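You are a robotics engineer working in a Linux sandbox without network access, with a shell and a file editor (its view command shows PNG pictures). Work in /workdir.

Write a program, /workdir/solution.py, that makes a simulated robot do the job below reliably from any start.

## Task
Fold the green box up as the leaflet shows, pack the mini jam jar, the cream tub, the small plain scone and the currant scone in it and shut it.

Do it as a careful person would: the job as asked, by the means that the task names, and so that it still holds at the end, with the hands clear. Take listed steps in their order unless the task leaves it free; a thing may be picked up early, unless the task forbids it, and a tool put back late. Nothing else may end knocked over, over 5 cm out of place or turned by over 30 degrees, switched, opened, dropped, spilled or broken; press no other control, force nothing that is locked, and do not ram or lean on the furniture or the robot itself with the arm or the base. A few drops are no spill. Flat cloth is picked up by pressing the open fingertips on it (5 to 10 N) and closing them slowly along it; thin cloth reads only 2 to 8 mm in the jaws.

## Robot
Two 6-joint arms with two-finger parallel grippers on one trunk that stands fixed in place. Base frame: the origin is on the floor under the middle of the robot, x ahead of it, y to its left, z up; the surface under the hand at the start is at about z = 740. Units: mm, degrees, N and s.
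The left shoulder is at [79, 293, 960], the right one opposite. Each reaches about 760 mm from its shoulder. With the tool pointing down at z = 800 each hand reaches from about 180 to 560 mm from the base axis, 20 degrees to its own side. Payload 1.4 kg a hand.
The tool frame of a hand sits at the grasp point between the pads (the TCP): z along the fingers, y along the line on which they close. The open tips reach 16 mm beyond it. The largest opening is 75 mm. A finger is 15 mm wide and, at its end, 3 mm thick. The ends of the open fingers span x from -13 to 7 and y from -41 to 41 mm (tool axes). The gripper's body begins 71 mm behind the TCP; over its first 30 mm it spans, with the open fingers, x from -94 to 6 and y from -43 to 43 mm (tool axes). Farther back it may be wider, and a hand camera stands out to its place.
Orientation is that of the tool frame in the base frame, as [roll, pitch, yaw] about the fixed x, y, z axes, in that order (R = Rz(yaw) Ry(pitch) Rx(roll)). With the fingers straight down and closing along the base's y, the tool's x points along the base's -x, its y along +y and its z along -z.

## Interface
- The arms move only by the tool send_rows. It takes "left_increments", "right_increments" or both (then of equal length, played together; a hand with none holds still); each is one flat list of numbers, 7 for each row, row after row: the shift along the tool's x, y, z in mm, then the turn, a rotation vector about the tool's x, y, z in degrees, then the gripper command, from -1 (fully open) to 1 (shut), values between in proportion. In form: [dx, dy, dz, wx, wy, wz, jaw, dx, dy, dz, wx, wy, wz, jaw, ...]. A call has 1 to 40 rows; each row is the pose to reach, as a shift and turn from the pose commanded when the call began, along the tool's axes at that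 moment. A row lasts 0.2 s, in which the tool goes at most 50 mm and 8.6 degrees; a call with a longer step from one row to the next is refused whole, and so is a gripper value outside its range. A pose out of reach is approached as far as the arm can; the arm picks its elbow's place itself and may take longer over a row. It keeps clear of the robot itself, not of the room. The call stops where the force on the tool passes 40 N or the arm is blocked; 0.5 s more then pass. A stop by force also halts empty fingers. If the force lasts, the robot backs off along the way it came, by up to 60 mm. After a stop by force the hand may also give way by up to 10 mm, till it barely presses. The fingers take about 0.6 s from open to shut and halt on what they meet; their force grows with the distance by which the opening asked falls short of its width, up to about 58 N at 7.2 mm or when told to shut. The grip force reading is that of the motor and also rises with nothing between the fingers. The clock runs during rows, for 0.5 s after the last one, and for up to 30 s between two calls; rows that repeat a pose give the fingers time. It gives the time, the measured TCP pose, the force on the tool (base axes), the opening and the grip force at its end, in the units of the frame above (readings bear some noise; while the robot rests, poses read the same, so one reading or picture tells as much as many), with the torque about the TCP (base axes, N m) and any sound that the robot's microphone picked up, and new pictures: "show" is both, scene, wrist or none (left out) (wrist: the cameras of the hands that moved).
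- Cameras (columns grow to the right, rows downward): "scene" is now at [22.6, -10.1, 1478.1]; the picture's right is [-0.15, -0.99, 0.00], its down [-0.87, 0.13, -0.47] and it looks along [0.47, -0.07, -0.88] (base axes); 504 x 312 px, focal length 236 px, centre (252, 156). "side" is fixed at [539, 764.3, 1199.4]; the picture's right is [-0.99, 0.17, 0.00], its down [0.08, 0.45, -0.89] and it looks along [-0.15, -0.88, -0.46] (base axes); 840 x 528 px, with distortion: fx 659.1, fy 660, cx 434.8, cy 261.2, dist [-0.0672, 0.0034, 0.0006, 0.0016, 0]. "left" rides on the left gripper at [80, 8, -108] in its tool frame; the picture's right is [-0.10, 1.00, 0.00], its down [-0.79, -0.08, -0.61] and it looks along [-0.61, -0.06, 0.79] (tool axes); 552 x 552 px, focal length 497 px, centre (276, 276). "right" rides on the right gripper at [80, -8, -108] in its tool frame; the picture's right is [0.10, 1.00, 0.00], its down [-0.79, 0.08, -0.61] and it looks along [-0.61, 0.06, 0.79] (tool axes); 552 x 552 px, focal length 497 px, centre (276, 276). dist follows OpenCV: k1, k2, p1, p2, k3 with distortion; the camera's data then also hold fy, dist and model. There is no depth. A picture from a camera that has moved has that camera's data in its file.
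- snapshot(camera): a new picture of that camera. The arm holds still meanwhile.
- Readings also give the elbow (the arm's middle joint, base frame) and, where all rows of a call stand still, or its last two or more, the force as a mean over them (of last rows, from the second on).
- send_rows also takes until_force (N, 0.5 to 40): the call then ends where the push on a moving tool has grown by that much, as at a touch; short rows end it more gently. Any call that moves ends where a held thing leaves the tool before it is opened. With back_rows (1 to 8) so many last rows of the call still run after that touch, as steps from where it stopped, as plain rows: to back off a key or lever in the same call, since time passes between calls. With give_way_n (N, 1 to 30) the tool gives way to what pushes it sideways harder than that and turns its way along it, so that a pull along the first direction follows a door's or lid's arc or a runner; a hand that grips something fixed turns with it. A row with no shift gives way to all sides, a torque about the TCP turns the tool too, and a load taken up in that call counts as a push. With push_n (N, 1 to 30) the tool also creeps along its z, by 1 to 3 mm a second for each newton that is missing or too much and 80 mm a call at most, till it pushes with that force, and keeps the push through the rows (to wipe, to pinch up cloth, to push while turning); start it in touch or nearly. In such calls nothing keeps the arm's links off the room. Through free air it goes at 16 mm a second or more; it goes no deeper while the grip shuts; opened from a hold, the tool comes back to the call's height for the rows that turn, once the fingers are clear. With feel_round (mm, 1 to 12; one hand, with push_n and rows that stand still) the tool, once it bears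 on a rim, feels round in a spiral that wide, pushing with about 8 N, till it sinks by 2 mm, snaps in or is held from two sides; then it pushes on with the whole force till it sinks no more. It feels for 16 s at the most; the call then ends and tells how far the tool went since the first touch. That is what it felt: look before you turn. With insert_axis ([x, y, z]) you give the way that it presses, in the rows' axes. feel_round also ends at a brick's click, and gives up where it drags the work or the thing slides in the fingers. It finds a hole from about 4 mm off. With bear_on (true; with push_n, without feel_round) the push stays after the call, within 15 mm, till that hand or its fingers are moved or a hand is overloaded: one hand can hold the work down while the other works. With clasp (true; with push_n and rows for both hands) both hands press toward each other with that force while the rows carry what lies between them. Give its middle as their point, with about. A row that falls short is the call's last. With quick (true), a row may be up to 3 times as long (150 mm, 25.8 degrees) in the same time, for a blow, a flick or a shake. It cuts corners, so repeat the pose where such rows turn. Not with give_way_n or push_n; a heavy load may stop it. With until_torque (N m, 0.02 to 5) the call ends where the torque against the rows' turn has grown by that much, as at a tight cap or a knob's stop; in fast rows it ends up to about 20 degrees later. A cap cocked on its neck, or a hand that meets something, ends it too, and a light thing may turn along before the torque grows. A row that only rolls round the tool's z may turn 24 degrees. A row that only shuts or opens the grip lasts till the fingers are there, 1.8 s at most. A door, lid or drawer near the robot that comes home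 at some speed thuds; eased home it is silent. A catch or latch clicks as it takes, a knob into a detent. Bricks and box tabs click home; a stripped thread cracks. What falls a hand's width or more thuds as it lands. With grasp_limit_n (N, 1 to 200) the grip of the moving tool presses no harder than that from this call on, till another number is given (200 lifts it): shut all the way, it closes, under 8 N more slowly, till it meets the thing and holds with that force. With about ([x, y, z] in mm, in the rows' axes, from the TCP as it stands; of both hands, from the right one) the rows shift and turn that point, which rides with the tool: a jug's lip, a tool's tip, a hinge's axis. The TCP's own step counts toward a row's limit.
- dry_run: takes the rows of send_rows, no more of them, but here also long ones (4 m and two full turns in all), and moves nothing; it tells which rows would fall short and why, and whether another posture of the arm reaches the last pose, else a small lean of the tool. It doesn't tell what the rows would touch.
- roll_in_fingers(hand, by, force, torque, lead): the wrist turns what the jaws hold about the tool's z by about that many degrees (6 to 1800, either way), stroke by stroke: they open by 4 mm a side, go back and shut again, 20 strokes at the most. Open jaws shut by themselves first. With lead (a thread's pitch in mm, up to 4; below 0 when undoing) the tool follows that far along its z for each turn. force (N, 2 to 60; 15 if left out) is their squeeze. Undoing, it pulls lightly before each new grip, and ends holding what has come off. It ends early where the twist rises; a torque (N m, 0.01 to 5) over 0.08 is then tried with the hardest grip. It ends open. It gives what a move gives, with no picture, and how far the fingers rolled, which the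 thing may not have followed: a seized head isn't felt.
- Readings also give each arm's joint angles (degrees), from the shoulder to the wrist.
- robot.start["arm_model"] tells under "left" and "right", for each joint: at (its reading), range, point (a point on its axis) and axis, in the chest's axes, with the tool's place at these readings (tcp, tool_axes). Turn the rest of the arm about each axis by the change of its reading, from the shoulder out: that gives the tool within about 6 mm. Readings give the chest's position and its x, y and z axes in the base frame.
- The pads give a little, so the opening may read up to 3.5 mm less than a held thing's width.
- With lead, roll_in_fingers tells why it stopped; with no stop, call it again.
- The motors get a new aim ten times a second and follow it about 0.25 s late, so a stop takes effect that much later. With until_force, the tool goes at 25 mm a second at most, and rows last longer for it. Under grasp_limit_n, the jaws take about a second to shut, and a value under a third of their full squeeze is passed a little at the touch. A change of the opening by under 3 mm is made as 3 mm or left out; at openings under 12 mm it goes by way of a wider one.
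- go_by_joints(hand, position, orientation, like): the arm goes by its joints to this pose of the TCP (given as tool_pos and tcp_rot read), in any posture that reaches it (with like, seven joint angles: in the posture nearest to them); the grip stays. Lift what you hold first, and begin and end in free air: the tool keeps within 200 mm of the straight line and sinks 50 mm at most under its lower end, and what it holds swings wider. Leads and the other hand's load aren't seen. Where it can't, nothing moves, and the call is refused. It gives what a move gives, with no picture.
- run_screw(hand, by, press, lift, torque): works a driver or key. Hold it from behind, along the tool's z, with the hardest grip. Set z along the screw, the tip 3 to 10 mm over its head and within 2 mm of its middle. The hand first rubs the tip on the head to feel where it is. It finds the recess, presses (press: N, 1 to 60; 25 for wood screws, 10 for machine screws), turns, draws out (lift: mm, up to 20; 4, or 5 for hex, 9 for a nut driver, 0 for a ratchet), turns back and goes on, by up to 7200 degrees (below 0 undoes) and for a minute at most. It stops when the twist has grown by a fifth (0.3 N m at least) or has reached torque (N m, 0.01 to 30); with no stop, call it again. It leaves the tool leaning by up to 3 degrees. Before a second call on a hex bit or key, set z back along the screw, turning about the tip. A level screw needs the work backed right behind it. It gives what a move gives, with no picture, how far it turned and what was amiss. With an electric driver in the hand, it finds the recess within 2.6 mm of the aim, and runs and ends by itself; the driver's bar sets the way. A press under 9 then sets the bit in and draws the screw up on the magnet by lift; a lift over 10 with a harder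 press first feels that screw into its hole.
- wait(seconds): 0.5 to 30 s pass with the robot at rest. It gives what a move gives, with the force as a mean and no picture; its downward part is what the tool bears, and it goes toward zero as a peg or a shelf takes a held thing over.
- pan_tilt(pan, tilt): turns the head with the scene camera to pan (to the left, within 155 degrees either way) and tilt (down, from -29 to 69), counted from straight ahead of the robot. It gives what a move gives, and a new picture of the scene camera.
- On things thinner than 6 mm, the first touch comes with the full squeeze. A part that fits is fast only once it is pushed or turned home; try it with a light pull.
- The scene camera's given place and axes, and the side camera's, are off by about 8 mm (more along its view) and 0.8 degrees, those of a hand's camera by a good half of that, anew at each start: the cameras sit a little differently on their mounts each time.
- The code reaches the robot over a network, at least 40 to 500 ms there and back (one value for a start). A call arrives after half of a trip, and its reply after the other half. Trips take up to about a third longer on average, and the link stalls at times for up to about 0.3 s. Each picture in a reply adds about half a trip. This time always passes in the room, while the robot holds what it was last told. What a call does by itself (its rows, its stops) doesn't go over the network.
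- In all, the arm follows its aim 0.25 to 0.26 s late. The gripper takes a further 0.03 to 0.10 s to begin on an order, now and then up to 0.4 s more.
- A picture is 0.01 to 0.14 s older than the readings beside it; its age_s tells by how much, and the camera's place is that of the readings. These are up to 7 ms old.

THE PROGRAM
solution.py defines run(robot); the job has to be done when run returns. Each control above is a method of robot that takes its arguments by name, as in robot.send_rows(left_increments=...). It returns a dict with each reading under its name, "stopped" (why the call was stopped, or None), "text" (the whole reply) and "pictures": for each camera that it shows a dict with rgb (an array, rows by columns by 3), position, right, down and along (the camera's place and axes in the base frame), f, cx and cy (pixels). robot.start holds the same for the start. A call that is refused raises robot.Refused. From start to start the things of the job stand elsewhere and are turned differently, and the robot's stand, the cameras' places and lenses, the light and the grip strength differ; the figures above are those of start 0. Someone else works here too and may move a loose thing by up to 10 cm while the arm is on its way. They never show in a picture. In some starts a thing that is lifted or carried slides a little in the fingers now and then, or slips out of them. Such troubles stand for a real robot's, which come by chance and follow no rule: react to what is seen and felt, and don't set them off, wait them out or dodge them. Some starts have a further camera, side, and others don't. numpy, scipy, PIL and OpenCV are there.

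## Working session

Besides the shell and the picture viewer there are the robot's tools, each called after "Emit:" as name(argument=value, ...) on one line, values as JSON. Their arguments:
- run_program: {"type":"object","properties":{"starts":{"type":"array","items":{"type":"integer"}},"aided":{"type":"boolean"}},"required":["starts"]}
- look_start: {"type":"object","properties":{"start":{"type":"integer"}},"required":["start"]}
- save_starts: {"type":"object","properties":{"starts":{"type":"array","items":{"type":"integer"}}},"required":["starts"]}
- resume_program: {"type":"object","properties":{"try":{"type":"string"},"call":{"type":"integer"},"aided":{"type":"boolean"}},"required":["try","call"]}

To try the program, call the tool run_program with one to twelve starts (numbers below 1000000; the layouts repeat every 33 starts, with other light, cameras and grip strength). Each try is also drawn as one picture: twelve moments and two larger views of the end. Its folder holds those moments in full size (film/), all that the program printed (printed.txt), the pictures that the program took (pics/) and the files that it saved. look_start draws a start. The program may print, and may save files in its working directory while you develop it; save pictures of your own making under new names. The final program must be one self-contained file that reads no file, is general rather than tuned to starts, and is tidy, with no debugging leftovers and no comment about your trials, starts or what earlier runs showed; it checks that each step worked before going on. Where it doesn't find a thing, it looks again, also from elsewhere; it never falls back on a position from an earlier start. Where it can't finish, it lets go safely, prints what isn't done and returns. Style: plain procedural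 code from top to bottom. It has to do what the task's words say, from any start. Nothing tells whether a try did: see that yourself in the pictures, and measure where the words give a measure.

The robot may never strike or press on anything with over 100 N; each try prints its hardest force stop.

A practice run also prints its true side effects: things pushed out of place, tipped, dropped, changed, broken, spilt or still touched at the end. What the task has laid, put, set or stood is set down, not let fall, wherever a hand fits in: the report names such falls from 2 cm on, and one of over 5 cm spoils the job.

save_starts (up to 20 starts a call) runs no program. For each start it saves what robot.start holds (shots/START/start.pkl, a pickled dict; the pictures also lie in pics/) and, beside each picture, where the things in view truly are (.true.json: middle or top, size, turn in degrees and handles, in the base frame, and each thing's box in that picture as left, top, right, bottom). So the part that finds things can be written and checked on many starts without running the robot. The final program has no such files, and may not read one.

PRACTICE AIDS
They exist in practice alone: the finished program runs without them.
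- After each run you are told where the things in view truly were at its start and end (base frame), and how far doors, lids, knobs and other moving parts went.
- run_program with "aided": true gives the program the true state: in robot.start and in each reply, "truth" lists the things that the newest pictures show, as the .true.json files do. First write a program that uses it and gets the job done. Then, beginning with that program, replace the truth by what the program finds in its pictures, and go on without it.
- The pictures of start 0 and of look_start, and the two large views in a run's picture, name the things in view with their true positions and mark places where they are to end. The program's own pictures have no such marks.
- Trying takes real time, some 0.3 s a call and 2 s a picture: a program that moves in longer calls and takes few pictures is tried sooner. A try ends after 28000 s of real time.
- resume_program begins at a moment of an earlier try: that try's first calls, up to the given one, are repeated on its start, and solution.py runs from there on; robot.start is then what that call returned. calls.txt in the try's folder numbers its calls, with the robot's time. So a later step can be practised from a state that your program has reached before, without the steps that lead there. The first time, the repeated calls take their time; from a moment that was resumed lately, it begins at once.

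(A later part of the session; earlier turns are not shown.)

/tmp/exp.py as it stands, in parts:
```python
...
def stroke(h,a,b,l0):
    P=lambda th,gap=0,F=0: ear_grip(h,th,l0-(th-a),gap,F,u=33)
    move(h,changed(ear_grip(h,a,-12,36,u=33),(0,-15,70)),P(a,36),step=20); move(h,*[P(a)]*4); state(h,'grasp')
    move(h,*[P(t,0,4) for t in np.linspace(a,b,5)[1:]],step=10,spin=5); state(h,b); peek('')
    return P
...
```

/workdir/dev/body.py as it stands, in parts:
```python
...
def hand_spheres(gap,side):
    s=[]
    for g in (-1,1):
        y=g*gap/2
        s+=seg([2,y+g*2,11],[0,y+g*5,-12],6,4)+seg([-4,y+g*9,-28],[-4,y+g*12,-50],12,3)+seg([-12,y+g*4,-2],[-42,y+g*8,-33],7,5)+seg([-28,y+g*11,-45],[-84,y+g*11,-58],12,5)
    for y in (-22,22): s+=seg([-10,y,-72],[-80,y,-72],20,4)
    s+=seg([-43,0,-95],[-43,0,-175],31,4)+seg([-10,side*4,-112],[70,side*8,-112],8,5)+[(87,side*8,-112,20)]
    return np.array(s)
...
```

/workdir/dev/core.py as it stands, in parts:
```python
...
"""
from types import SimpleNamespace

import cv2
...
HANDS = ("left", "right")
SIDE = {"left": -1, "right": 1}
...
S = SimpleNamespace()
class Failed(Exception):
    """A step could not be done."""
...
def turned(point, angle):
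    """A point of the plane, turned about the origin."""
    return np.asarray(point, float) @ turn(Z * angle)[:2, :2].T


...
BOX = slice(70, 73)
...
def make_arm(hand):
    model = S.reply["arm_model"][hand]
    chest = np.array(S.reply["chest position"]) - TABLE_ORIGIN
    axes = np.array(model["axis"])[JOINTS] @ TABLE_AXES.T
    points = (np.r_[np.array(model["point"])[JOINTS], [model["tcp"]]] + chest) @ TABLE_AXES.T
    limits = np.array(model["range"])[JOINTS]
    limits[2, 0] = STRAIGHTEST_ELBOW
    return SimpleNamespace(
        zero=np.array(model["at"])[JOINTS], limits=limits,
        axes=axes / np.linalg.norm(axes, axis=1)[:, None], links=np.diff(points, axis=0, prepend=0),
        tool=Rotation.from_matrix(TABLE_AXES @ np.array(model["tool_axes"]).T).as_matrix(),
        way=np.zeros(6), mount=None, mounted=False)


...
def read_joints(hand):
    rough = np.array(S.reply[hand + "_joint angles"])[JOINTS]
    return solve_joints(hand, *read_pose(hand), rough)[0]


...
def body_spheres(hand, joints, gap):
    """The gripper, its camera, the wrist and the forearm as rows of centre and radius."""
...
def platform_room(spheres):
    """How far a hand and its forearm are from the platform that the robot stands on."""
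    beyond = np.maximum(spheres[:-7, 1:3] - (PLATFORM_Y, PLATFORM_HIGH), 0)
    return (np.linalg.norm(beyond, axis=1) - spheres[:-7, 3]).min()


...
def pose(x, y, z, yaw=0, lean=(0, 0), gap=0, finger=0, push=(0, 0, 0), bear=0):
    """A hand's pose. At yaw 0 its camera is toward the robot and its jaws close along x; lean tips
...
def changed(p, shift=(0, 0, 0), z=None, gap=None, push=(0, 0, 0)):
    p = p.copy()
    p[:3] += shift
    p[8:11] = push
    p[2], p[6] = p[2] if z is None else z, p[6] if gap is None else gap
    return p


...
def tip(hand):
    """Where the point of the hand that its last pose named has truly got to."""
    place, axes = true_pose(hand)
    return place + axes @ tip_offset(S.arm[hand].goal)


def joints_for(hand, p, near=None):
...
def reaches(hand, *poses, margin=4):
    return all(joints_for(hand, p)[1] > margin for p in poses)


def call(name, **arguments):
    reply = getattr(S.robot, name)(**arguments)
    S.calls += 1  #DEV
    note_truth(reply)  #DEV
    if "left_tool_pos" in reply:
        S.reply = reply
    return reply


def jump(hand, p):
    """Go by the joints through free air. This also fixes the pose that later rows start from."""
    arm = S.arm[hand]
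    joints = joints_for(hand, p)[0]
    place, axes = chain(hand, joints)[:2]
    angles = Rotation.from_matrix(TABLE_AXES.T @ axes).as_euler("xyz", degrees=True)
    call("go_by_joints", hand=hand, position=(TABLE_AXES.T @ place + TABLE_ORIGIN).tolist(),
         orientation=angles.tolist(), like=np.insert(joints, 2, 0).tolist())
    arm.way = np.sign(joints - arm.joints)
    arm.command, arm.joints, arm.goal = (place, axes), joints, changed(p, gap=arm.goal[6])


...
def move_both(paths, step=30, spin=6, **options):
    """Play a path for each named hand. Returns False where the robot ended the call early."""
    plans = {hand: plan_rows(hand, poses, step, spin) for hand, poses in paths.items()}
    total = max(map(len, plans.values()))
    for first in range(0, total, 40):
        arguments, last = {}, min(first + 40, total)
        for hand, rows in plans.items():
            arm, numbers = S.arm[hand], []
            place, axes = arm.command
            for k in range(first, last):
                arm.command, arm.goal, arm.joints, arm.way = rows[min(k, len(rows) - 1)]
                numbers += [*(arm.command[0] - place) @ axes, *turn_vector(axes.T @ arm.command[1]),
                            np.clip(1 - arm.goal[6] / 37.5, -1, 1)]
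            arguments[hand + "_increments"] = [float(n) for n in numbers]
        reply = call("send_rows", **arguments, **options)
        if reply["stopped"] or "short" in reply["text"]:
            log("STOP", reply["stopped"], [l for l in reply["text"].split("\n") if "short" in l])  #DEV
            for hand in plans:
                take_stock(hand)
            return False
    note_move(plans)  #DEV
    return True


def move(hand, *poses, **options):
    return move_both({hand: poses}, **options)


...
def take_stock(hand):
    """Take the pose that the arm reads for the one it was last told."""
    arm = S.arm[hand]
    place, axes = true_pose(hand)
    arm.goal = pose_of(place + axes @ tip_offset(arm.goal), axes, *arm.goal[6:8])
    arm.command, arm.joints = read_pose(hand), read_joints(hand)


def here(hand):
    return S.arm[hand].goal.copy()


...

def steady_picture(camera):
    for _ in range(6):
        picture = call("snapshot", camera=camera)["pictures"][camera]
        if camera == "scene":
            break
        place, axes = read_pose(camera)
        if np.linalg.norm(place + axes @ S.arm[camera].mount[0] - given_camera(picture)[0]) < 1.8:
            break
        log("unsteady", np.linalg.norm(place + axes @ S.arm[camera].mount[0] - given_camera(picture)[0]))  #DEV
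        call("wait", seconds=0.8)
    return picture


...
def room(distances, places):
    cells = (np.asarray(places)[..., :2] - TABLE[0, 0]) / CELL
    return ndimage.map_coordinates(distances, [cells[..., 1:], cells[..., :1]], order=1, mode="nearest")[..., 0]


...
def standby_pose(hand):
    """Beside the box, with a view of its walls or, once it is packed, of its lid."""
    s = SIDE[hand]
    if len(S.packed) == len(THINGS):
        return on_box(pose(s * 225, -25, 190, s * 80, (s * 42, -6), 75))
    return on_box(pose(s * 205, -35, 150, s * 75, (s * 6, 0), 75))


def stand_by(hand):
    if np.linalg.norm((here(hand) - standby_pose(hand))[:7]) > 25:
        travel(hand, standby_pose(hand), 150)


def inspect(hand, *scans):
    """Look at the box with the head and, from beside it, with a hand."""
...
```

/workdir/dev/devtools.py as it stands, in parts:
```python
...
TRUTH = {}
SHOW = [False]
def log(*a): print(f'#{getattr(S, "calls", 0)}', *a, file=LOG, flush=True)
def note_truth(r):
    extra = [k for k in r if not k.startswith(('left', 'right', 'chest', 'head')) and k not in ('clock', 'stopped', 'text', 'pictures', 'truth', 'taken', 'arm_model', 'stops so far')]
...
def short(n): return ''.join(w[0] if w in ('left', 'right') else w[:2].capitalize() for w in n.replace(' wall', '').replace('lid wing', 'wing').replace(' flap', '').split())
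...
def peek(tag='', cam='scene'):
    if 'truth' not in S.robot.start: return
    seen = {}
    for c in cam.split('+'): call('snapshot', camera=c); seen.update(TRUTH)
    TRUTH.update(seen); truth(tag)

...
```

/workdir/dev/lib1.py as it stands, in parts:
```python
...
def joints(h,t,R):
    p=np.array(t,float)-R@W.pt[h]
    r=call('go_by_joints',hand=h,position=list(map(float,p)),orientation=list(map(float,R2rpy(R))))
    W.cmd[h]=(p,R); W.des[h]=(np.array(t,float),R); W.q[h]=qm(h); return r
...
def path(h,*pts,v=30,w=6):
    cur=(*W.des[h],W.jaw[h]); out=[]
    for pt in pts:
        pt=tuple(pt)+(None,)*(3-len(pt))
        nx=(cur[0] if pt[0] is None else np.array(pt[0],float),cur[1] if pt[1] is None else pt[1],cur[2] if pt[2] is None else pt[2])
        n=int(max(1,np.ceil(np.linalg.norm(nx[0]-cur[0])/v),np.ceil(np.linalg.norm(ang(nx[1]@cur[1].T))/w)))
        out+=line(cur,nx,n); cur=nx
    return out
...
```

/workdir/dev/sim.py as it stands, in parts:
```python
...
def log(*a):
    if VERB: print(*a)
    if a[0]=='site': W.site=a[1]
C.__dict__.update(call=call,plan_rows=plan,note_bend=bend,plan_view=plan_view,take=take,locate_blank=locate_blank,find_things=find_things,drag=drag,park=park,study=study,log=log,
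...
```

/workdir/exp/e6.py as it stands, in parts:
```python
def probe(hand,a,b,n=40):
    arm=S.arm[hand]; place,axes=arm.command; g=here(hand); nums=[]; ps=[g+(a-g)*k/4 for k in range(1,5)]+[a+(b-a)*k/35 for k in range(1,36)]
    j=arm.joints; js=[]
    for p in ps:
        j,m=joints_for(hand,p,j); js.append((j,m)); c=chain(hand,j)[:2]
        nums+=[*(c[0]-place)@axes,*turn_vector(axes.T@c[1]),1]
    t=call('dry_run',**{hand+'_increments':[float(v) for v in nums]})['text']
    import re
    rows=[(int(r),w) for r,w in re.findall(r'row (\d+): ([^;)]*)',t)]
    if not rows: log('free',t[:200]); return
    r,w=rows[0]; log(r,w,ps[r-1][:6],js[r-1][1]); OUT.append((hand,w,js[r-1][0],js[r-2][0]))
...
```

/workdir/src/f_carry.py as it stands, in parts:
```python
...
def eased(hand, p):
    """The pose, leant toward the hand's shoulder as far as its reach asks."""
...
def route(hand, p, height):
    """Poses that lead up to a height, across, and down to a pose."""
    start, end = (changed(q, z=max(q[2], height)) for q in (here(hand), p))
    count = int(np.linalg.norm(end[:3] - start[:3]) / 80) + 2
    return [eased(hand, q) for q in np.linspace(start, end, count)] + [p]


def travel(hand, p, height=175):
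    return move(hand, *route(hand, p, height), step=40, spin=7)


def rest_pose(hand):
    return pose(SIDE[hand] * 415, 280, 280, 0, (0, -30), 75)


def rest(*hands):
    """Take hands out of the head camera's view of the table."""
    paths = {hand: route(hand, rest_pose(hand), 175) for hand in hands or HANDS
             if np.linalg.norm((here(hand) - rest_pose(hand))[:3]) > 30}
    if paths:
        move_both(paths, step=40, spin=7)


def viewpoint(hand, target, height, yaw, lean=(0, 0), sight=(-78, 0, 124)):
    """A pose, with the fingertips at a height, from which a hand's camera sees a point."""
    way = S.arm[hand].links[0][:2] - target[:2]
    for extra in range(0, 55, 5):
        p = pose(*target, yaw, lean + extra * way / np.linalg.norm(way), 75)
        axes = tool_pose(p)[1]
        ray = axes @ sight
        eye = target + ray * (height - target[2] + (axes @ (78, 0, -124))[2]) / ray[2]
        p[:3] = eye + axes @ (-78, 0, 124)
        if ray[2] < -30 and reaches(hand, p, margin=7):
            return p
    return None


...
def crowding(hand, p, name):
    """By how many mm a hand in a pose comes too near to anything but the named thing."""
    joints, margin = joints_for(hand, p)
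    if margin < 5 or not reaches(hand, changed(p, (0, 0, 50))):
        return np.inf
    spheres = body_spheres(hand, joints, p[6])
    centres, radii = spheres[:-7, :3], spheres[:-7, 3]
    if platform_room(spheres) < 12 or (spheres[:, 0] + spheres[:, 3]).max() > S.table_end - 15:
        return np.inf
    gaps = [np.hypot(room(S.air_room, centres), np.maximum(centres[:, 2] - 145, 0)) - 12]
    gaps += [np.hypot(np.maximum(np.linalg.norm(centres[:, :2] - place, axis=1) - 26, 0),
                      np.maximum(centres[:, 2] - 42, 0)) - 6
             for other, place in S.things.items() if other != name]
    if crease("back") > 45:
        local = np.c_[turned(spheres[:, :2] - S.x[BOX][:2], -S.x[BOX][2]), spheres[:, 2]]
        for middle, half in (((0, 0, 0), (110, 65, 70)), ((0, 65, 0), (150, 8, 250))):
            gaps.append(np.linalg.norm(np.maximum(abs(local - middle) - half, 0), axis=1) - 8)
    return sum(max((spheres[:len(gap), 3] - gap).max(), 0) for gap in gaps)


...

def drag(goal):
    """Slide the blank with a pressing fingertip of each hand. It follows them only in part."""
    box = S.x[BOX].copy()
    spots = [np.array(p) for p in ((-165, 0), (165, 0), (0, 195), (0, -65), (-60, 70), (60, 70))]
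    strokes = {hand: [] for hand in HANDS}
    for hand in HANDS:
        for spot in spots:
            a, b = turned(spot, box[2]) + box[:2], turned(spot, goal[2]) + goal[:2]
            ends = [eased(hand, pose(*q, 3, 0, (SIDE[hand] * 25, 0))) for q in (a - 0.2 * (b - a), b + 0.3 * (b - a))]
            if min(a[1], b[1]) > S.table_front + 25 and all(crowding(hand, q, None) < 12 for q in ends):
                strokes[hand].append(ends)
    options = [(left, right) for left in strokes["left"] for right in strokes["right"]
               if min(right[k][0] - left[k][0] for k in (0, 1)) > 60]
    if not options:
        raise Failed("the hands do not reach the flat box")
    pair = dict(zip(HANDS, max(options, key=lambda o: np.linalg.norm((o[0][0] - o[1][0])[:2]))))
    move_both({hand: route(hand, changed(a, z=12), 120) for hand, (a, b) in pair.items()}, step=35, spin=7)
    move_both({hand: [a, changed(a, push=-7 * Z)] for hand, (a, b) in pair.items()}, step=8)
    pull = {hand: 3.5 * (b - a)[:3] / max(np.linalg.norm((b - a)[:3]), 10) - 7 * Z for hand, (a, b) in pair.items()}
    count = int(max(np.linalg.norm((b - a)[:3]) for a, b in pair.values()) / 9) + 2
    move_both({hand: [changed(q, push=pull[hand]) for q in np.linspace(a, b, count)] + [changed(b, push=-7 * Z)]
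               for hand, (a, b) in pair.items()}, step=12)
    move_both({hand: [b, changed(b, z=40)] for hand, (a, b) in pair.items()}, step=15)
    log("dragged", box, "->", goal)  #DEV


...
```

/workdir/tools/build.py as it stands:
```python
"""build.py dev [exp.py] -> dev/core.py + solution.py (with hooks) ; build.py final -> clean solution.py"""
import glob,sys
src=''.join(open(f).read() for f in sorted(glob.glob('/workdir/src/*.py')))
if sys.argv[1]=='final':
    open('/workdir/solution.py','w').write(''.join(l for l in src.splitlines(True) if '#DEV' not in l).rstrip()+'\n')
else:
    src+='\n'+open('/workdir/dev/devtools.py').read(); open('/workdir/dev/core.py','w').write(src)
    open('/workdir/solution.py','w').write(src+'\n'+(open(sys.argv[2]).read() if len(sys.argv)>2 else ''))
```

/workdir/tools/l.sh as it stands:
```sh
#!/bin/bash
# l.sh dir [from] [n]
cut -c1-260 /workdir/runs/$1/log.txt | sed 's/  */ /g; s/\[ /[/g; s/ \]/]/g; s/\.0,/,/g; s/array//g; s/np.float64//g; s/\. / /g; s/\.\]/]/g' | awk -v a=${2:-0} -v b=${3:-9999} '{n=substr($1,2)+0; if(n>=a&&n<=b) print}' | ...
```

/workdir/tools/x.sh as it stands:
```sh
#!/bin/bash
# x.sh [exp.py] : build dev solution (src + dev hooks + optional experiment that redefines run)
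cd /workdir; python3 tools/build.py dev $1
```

```bash
cd /workdir
cat > /tmp/e.py <<'E'
import sys; sys.path.insert(0,'tools'); from sub import sub
sub('a','from types import SimpleNamespace\n','import re\nfrom types import SimpleNamespace\n')
sub('b','way=np.zeros(6), mount=None, mounted=False)','way=np.zeros(6), mount=None, mounted=False, unsure=False)')
sub('c','''        if reply["stopped"] or "short" in reply["text"]:
            log("STOP", reply["stopped"], [l for l in reply["text"].split("\\n") if "short" in l])  #DEV
            for hand in plans:
                take_stock(hand)
            return False
''','''        short = re.search(r"as far as the arm can: row (\\d+)", reply["text"])
        if reply["stopped"] or short:
            log("STOP", where(), reply["stopped"], [l for l in reply["text"].split("\\n") if "short" in l])  #DEV
            for hand, rows in plans.items():
                arm = S.arm[hand]
                if short:
                    arm.command, arm.goal, arm.joints, arm.way = rows[min(first + int(short[1]), len(rows)) - 1]
                else:
                    take_stock(hand)
                arm.unsure = True
            return False
''')
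sub('c','''    arm.command, arm.joints, arm.goal = (place, axes), joints, changed(p, gap=arm.goal[6])
''','''    arm.command, arm.joints, arm.goal, arm.unsure = (place, axes), joints, changed(p, gap=arm.goal[6]), False
''')
sub('d','''def steady_picture(camera):
    for _ in range(6):
''','''def steady_picture(camera):
    """A picture taken once the arm has stopped swinging, which takes longer when it is stretched out."""
    if camera != "scene" and read_joints(camera)[2] < 65:
        call("wait", seconds=1.2)
    for _ in range(6):
''')
sub('f','''def travel(hand, p, height=175):
    return move(hand, *route(hand, p, height), step=40, spin=7)
''','''def travel(hand, p, height=175):
    """Go to a pose by way of a height, and once more, higher up, if something is in the way."""
    for extra in (0, 60):
        if move(hand, *route(hand, p, height + extra), step=40, spin=7) or np.linalg.norm(tip(hand) - p[:3]) < 20:
            return
    raise Failed(f"the {hand} hand's way is barred")
''')
sub('f','''    paths = {hand: route(hand, rest_pose(hand), 175) for hand in hands or HANDS
             if np.linalg.norm((here(hand) - rest_pose(hand))[:3]) > 30}
    if paths:
        move_both(paths, step=40, spin=7)
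''','''    hands = [hand for hand in hands or HANDS if np.linalg.norm((here(hand) - rest_pose(hand))[:3]) > 30]
    if hands:
        move_both({hand: route(hand, rest_pose(hand), 175) for hand in hands}, step=40, spin=7)
    for hand in hands:
        if S.arm[hand].unsure:
            travel(hand, rest_pose(hand))
            jump(hand, rest_pose(hand))
''')
sub('g','''        travel(hand, standby_pose(hand), 150)
''','''        travel(hand, standby_pose(hand), 150)
    if S.arm[hand].unsure:
        jump(hand, standby_pose(hand))
''')
sub('f','''    way = S.arm[hand].links[0][:2] - target[:2]
    for extra in range(0, 55, 5):''','''    way, best = S.arm[hand].links[0][:2] - target[:2], None
    for extra in range(0, 55, 5):''')
sub('f','''        if ray[2] < -30 and reaches(hand, p, margin=7):
            return p
    return None
''','''        joints, margin = joints_for(hand, p)
        if ray[2] < -30 and margin > 7:
            best = p
            if joints[2] > 50:
                break
    return best
''')
s=open('src/f_carry.py').read()
a=s.index('def drag(goal):'); b=s.index('    move_both({hand: route(hand, changed(a, z=12), 120)')
s=s[:a]+'''def stroke(hand, a, b):
    """Poses at either end of a pressing fingertip's way between two points, or None where it has no room."""
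    s = SIDE[hand]
    for yaw, out, ahead in ((0, 25, 0), (0, 20, -25), (90, 0, -25), (90, 0, 15)):
        ends = [eased(hand, pose(*q, 3, s * yaw, (s * out, ahead))) for q in (a, b)]
        if all(q[1] > S.table_front + 25 and crowding(hand, q, None) < 12
               and platform_room(hand_spheres(hand, changed(q, (0, -25, -35)))) > 10 for q in ends):
            return ends
    return None


def drag(goal):
    """Slide the blank with a pressing fingertip of each hand. It follows them only in part, and turns
    with them only if they are far apart."""
    box = S.x[BOX].copy()
    first, last = box - 0.2 * (goal - box), box + (goal - box) * (1.05, 1.05, 1.4)
    ways = [[turned(spot, q[2]) + q[:2] for q in (first, last)]
            for spot in ((-165, 0), (165, 0), (0, 195), (0, -65), (-60, 70), (60, 70))]
    pairs = [(left, right) for left in ways for right in ways if min(right[k][0] - left[k][0] for k in (0, 1)) > 60]
    for left, right in sorted(pairs, key=lambda pair: -np.linalg.norm(pair[0][0] - pair[1][0])):
        pair = {"left": stroke("left", *left), "right": stroke("right", *right)}
        if all(pair.values()) and all(hands_apart(a, b) > 15 for a, b in zip(*pair.values())):
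            break
    else:
        raise Failed("the hands do not reach the flat box")
    log("pair", [q[0][:6].round() for q in pair.values()])  #DEV
'''+s[b:]
open('src/f_carry.py','w').write(s)
sub('c','''def call(name, **arguments):''','''def hand_spheres(hand, p):
    return body_spheres(hand, joints_for(hand, p)[0], p[6])


def hands_apart(left, right):
    """How near the two arms come to each other in these poses."""
    a, b = hand_spheres("left", left), hand_spheres("right", right)
    return (np.linalg.norm(a[:, None, :3] - b[:, :3], axis=2) - a[:, 3:] - b[:, 3]).min()


def call(name, **arguments):''')
E
python3 /tmp/e.py; cat >> dev/devtools.py <<'E'
def where():
    import traceback
    return '/'.join([f.name for f in traceback.extract_stack() if f.name not in ('where', 'move', 'move_both')][-2:])
E
sed -i "s/    if a\[0\]=='site': W.site=a\[1\]/    if a[0]=='site': W.site=a[1]\n    if a[0]=='pair' and np.linalg.norm((a[1][0]-a[1][1])[:2])<230: flag('pair',np.linalg.norm((a[1][0]-a[1][1])[:2]),(W.box.round(),a[1]))/" dev/sim.py; tools/x.sh; time python3 dev/sim.py ready 2>&1 | cut -c1-220
```

```text
0 site [ 40. 400.   0.] drags 2 parks 4 rows 808 calls 77 
1 site [ -5. 400.   0.] drags 11 parks 3 rows 1322 calls 112 
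    blank-leaflet bring_blank/drag 0 [-101, 432, -57]
2 site [ 40. 400.   0.] drags 1 parks 2 rows 611 calls 52 
3 site [-70. 400.   0.] drags 3 parks 3 rows 812 calls 72 
4 site [-60. 400.   0.] drags 3 parks 4 rows 847 calls 82 
    blank-leaflet bring_blank/drag 0 [-60, 437, 9]
5 site [ 40. 400.   0.] drags 1 parks 3 rows 683 calls 62 
6 site [ -5. 400.   0.] drags 3 parks 3 rows 792 calls 72 
7 site [  0. 400.   0.] drags 2 parks 3 rows 733 calls 67 
8 site [  0. 400.   0.] drags 3 parks 2 rows 718 calls 62 
9 site [ 40. 400.   0.] drags 2 parks 4 rows 805 calls 77 
10 site [  0. 400.   0.] drags 3 parks 3 rows 801 calls 72 
11 site [ 40. 400.   0.] drags 4 parks 4 rows 959 calls 87 
    blank-leaflet bring_blank/drag 0 [135, 330, -37]
12 site [ 40. 400.   0.] drags 1 parks 4 rows 744 calls 72 
14 site [ 40. 400.   0.] drags 1 parks 3 rows 678 calls 62 
13 site [ -5. 400.   0.] drags 2 parks 4 rows 818 calls 77 
    blank-leaflet bring_blank/drag 0 [6, 329, -15]
16 site [ 90. 400.   0.] drags 1 parks 2 rows 601 calls 52 
15 site [  0. 400.   0.] drags 1 parks 4 rows 744 calls 72 
18 site [  0. 400.   0.] drags 3 parks 2 rows 720 calls 62 
17 site [-60. 400.   0.] drags 2 parks 4 rows 792 calls 77 
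    blank-leaflet bring_blank/drag 5 [-64, 387, -3]
19 site [  0. 400.   0.] drags 3 parks 2 rows 714 calls 62 
20 site [-65. 400.   0.] drags 3 parks 3 rows 819 calls 72 
21 site [ 90. 400.   0.] drags 2 parks 3 rows 752 calls 67 
22 site [  0. 400.   0.] drags 3 parks 3 rows 773 calls 72 
24 site [ 40. 400.   0.] drags 1 parks 3 rows 671 calls 62 
23 site [  0. 400.   0.] drags 4 parks 4 rows 966 calls 87 
25 site [  0. 400.   0.] drags 1 parks 4 rows 739 calls 72 
26 site [  0. 400.   0.] drags 3 parks 4 rows 867 calls 82 
27 site [  0. 400.   0.] drags 1 parks 2 rows 599 calls 52 
28 site [  0. 400.   0.] drags 2 parks 3 rows 727 calls 67 
30 site [  0. 400.   0.] drags 3 parks 2 rows 711 calls 62 
29 site [-115.  395.    0.] drags 4 parks 4 rows 1047 calls 87 
    blank-leaflet bring_blank/drag 0 [-117, 396, -2]
31 site [  0. 400.   0.] drags 3 parks 3 rows 810 calls 72 
32 site [ -5. 400.   0.] drags 3 parks 4 rows 916 calls 82 
real	2m32.347s
user	4m57.643s
sys	0m0.682s
```

```bash
cd /workdir; tools/l.sh 089_start11 106 | grep -v 'spotted\|close \|SAVED p' | sed 's/ [lr]\(Ou\|To\|In\|FrEa\|BaEa\)=\(8[5-9]\|9[0-9]\)[0-9?/]*//g; s/ \(Fr\|Ba\)=\(8[89]\|9[01]\)?\?//g' | cut -c1-330 | head -120
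```

```text
#106 CMP [24.7 401 0.5] d[-1.3 4 0.5]
#108 CMP [24.4 401.1 0.4] d[-1.6 4.1 0.4]
#110 CMP [23.9 400.5 0.5] d[-2.1 3.5 0.5]
#112 CMP [24 400.3 0.5] d[-2 3.3 0.5]
#114 CMP [23.7 400.3 0.5] d[-2.3 3.3 0.5]
#116 CMP [23.8 400.3 0.5] d[-2.2 3.3 0.5]
#118 CMP [24.2 400.4 0.6] d[-1.8 3.4 0.6]
#120 CMP [23.7 400.6 0.5] d[-2.3 3.6 0.5]
#122 CMP [23.8 400.9 0.5] d[-2.2 3.9 0.5]
#124 CMP [24 400.9 0.6] d[-2 3.9 0.6]
#126 CMP [24 400.9 0.6] d[-2 3.9 0.6]
#128 CMP [23.9 400.9 0.5] d[-2.1 3.9 0.5]
#130 CMP [24.1 400.4 0.5] d[-1.9 3.4 0.5]
#131 SAVED laid_out
#137 aligned [-2.2 1.5 0] []
#137 CMP [24.4 400.8 0.5] d[-1.6 3.8 0.5]
#139 edge r tip [156 89.1 0.8] err [-1.4 0 -0.2] F [9 -8.6 6.7] gap 0.0  |lifted  rBaEa=38 (26, 397, 741, 0, 0)
#145 aligned [-3 1.5 -0.2] []
#145 CMP [23.9 400.7 0.6] d[-2.1 3.7 0.6] rBaEa=16 |flat  rBaEa=172 (26, 397, 741, 0, 0)
#153 aligned [0 2.2 -0.5] [('right back ear', 90, 90)]
#153 CMP [23.7 400.9 0.6] d[-2.3 3.9 0.6]
#153 SAVED ear
#158 ear r tip [98.9 104.4 38.6] err [-0.8 2.8 4.1] F [0.2 -2.5 1.6] gap 2.0  |swung  Ba=50 (26, 397, 741, 0, 0)
#165 aligned [0 -0.8 0.8] [('back', 20, 21)]
#165 CMP [23.6 402.1 1] d[-2.4 3.5 1] Fl=19 Ba=18?
#165 SAVED back
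#171 aligned [0 6 0] []
#171 CMP [23.7 405.4 2] d[-3.3 4.5 -0] Fl=0/4 Fr=31/26 Ba=18 lOu=0/2 |pressed  Ba=18 Fr=27 lOu=2 (27, 402, 745, 2, 3)
#172 r tip [38.9 -110.8 21] err [2.9 -4 -3] F [-0.3 -2.4 -4.1] gap 69.0 
#173 sweep 46 lag 7.9 force 2.5 [39.2 -101.9 29]
#174 sweep 49 lag -0.8 force 3.9 [39.9 -92.3 35.6]
#175 sweep 63 lag -2.1 force 4.4 [39.6 -81.8 42.3]
#176 sweep 79 lag -0.1 force 4.9 [41.6 -72 45.8]
#177 sweep 92 lag -3.1 force 5.6 [42.2 -58.8 48]
#178 sweep 109 lag -2.9 force 5.9 [42.3 -45.2 47]
#179 sweep 125 lag -4.1 force 6.1 [41.9 -30.8 41.3]
#180 sweep 143 lag 0.6 force 5.6 [41.8 -22.3 34.1]
#181 sweep 156 lag 6.2 force 6.6 [41.7 -19 29.9]
#182 sweep 161 lag 7.9 force 9 [41.9 -17.6 27.1]
#183 sweep 164 lag 4.3 force 9 [41.8 -14.7 21.2]
#184 sweep 165 lag 3.4 force 9 [41.7 -13.9 20] |over  Ba=18 Fr=159 lFrEa=-72 rFrEa=-72 (29, 406, 741, 4, 0)
#191 aligned [0 9 2.5] [('floor', 18, 18), ('front', 86, 84), ('left front ear', -36, -33)]
#191 CMP [26.9 409.9 5] d[-2.1 2.9 1] Fl=18 Ba=18? lFrEa=-33/-36 rFrEa=-37
#191 SAVED front
#194 front r tip [57.7 -43.2 76.6] err [-0.3 -0.3 -0] F [0.3 0.5 1.3] gap 2.3 
#197 aligned [4.5 3 0] []
#197 CMP [28.7 389.9 -0] d[-2.3 2.9 1] Ba=18 lFrEa=-37 rFrEa=-37
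#198 TIGHT left platform 60 arms 8 [-30.1 337.8 44.3 -15.2 -12 -8 0]
#198 TIGHT left platform 60 arms 8 [-30.1 337.8 44.3 -15.2 -12 -8 0] |flat  lFrEa=172 rFrEa=-36 (30, 386, 742, 0, 0)
#204 aligned [1.5 2.2 0.5] [('left front ear', 94, 93)]
#204 CMP [28.5 389.8 -0.1] d[-1.5 3.8 0.9] Fr=87 Ba=18 rFrEa=-37 |flat  Ba=13 lBaEa=172 rFrEa=-36 (31, 387, 741, -1, 0)
#212 aligned [1.5 2.2 0.5] [('left back ear', 90, 90)]
#212 CMP [28.9 390.2 -0.3] d[-2.1 3.2 0.7] Fr=87 Ba=13 rFrEa=-37 |up  lIn=6 lTo=7 rFrEa=-36 (37, 380, 742, -1, 0)
#222 aligned [7.5 -1.5 0] [('left outer', 40, 45)]
#222 CMP [34.9 383.6 -0.5] d[-2.1 3.6 0.5] Fr=87/89 Ba=14? lOu=45/43 rFrEa=-37
#225 ear l tip [-99.4 92.3 44.5] err [0.2 0.1 1.2] F [-2 -5.3 0.4] gap 2.0  |swung  Ba=75 lIn=1 lOu=43 lTo=1 rFrEa=-36 (37, 380, 741, -1, 0)
#232 aligned [3 4.5 0.8] [('back', 33, 25)]
#232 CMP [34.7 383.3 -0.5] d[-1.3 3.3 0.5] Fr=87/89 Ba=30? lOu=44/43 rFrEa=-37
#235 ear l tip [-99.3 80.1 51.3] err [0.3 0.2 1.4] F [-3.2 -4.7 0.2] gap 2.0  |swung  lIn=1 lOu=43 lTo=1 rFrEa=-36 (36, 380, 741, -1, 0)
#242 aligned [3 3 0] [('back', 43, 31)]
#242 CMP [34.6 383.5 -0.6] d[-1.4 3.5 0.4]/89 Ba=37 lOu=44/43 rFrEa=-37
#246 aligned [-2.2 0 0] [('floor', 0, 6)]
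#246 CMP [33.9 383.2 -0.4] d[-2.1 3.2 0.6] Ba=37? lOu=44/43 rFrEa=-37
#246 SAVED left
#249 front l tip [-59 -62.4 40.4] err [-1 0.2 -1] F [-1 -0.6 1.5] gap 2.3 
#252 aligned [0 -2.2 0] []
#252 CMP [27.5 385.1 -0.3] d[-1.5 3.1 0.7] Ba=37 lOu=44/43 rFrEa=-37 |flat  lIn=1 lOu=43 lTo=1 rFrEa=172 (29, 382, 742, -1, 0)
#259 aligned [-4.5 2.2 -0.8] [('right front ear', 94, 93)]
#259 CMP [27.3 385 -0.4] d[-1.7 3 0.6] Ba=37 lOu=44/43 |up  lIn=1 lOu=42 lTo=1 rIn=6 rTo=6 (23, 380, 742, 0, 0)
#269 aligned [-6 0 0.8] [('right outer', 40, 45)]
#269 CMP [21 383 0.1] d[-2 3 0.1] Ba=36? lOu=44/42 rOu=44/43
#269 SAVED right
#272 ear r tip [99.6 73.4 53.7] err [0 -0.7 1.9] F [1 -4.9 0.1] gap 2.0  |swung  lOu=42 rIn=1 rOu=43 rTo=1 (23, 380, 741, 0, 0)
#279 aligned [1.5 6 0.8] []
#279 CMP [20.6 383.9 0.3] d[-2.4 3.9 0.3] lOu=44? rOu=44/43
#279 SAVED up |(65, 4)  lIn=1 lOu=64 lTo=1 rIn=1 rOu=43 rTo=1 (23, 381, 742, 0, 0) |(90, 25)  lIn=8 lTo=10 rOu=43 rTo=1 (24, 380, 742, 1, 0) |(90, 60)  lIn=13 lTo=43 rIn=1 rOu=43 rTo=1 (24, 379, 741, 1, 0) |(90, 90)  lIn=11 lTo=80 rIn=1 rOu=43 rTo=1 (24, 379, 741, 1, 0) |(90, 105)  lIn=15 rIn=1 rOu=43 rTo=1 (24, 379, 741, 1, 0) 
#305 pinched l tip [-97.5 14.8 23] err [1.9 4.8 6] F [1.8 2.3 1] gap 9.4 
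#306 EXTRA {'heard': 'click, click'}
#306 TEXT heard: click, click
#306 12 l tip [-98 14.1 15.9] err [1.5 4.1 1.9] F [1 -0.8 10.3] gap 9.4  |seated  lTo=82 rIn=1 rOu=43 rTo=1 (24, 382, 742, 0, 0)
#313 aligned [-1.5 3 -0.5] []
#313 CMP [20.8 384.2 0.3] d[-3.2 3.2 0.3] rOu=44?
#313 SAVED one |(65, 4)  lTo=83 rIn=1 rOu=65 rTo=1 (23, 381, 742, 0, 1) |(90, 25)  lTo=83 rIn=10 rTo=11 (23, 381, 742, 0, 1) |(90, 60)  lTo=83 rIn=13 rTo=44 (23, 381, 741, 0, 0) |(90, 90)  lTo=83 rIn=11 rTo=79 (23, 381, 741, 0, 0) |(90, 105)  lTo=83 rIn=14 (23, 381, 741, 0, 0) |(90, 125)  lTo=83 rIn=35 (23, 381, 741, 0, 0) |(90,
#339 pinched r tip [96.8 14.7 21.2] err [-2.8 4.7 4.2] F [-1.5 0.9 -0.2] gap 9.0 
#340 EXTRA {'heard': 'click, click'}
#340 TEXT heard: click, click
#340 12 r tip [97.9 13.9 13.4] err [-1.6 3.9 -0.6] F [-0.6 0.3 9.8] gap 9.4  |seated  lTo=83 rTo=82 (21, 383, 742, 0, 0)
#351 aligned [-1.5 3.8 0.5] []
#351 CMP [21 384.5 0.7] d[-3 2.5 0.7]
#351 SAVED folded
#353 aligned [4.5 -0.8 1] []
#353 CMP [21.4 384.1 0.7] d[-2.6 2.1 0.7]
#354 grasp tub 3.2 right -26 44
#360 closed tub r tip [430.4 -17.5 10.8] err [-0.6 -1.1 -1.2] F [0.1 -0.2 1.6] gap 51.1 
#364 put tub r tip [-40.8 28 14.9] err [1.2 -1.1 -0.1] F [-0.9 -0.5 2.1] gap 51.1 
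#369 aligned [0 4.5 -0.5] []
#369 CMP [21.2 384.4 0.6] d[-2.8 2.4 0.6]
#369 filled 1.0
#370 grasp jar 3.8 right -18 44
#376 closed jar r tip [432.4 127.8 10.5] err [0.6 0.8 -1.5] F [0.1 -0.7 1] gap 42.1 
#380 put jar r tip [20.5 27.1 12.8] err [2.5 -2 -2.2] F [-1.5 0.7 1.1] gap 42.1 
#385 aligned [1.5 2.2 0.8] []
#385 CMP [21.3 384.3 0.6] d[-2.7 2.3 0.6]
#385 filled 1.0
#386 grasp second scone 2.9 left 2 24
#392 closed second scone l tip [-343.4 240.3 10.5] err [0.7 0.6 -1.5] F [0.1 -5.6 1.2] gap 39.8 
#396 put second scone l tip [42.2 -21.8 14.7] err [-1.8 -0.4 -0.3] F [1.4 0.5 3.4] gap 39.8 
#401 aligned [1.5 0 0] []
#401 CMP [21.3 384.3 0.6] d[-2.7 2.3 0.6]
#401 filled 1.0
#402 grasp first scone 3.3 left -10 28
#408 closed first scone l tip [-218.5 264.8 13.7] err [1.1 0.8 1.7] F [-0.2 0.4 1.9] gap 41.7 
#412 put first scone l tip [-17 -21.7 16.5] err [-0.9 -1.3 1.5] F [-2.5 -1.2 3.8] gap 41.7 
#417 aligned [1.5 0 0] []
#417 CMP [21.3 384.4 0.6] d[-2.7 2.4 0.6]
#417 filled 1.0
#420 tuck r tip [55.4 66.2 219] err [0.4 0.5 -0.5] F [2 1.7 0.4] gap 2.0  |flat  lWi=172 lTo=83 Li=-1 (24, 380, 742, 1, 0)
#430 aligned [4.5 2.2 1.2] [('left wing', 97, 96)]
#430 CMP [22.1 384 1] d[-1.9 4 0] lWi=96
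#433 tuck l tip [-56.4 67.8 219.2] err [-1.5 1.6 -0.2] F [-0.8 -0.9 2.2] gap 2.0  |flat  lWi=96 Li=-2 rWi=172 rTo=82 (24, 380, 742, 0, 0)
```

```bash
cd /workdir; python3 - <<'E'
s=open('dev/devtools.py').read()
s=s.replace("    if 'truth' not in S.robot.start: return\n","    if 'truth' not in S.robot.start or not PEEK[0]: return\n").replace("SHOW = [False]\n","SHOW = [False]\nPEEK = [False]\n")
open('dev/devtools.py','w').write(s)
E
tools/x.sh
```

```text
(no output)
```

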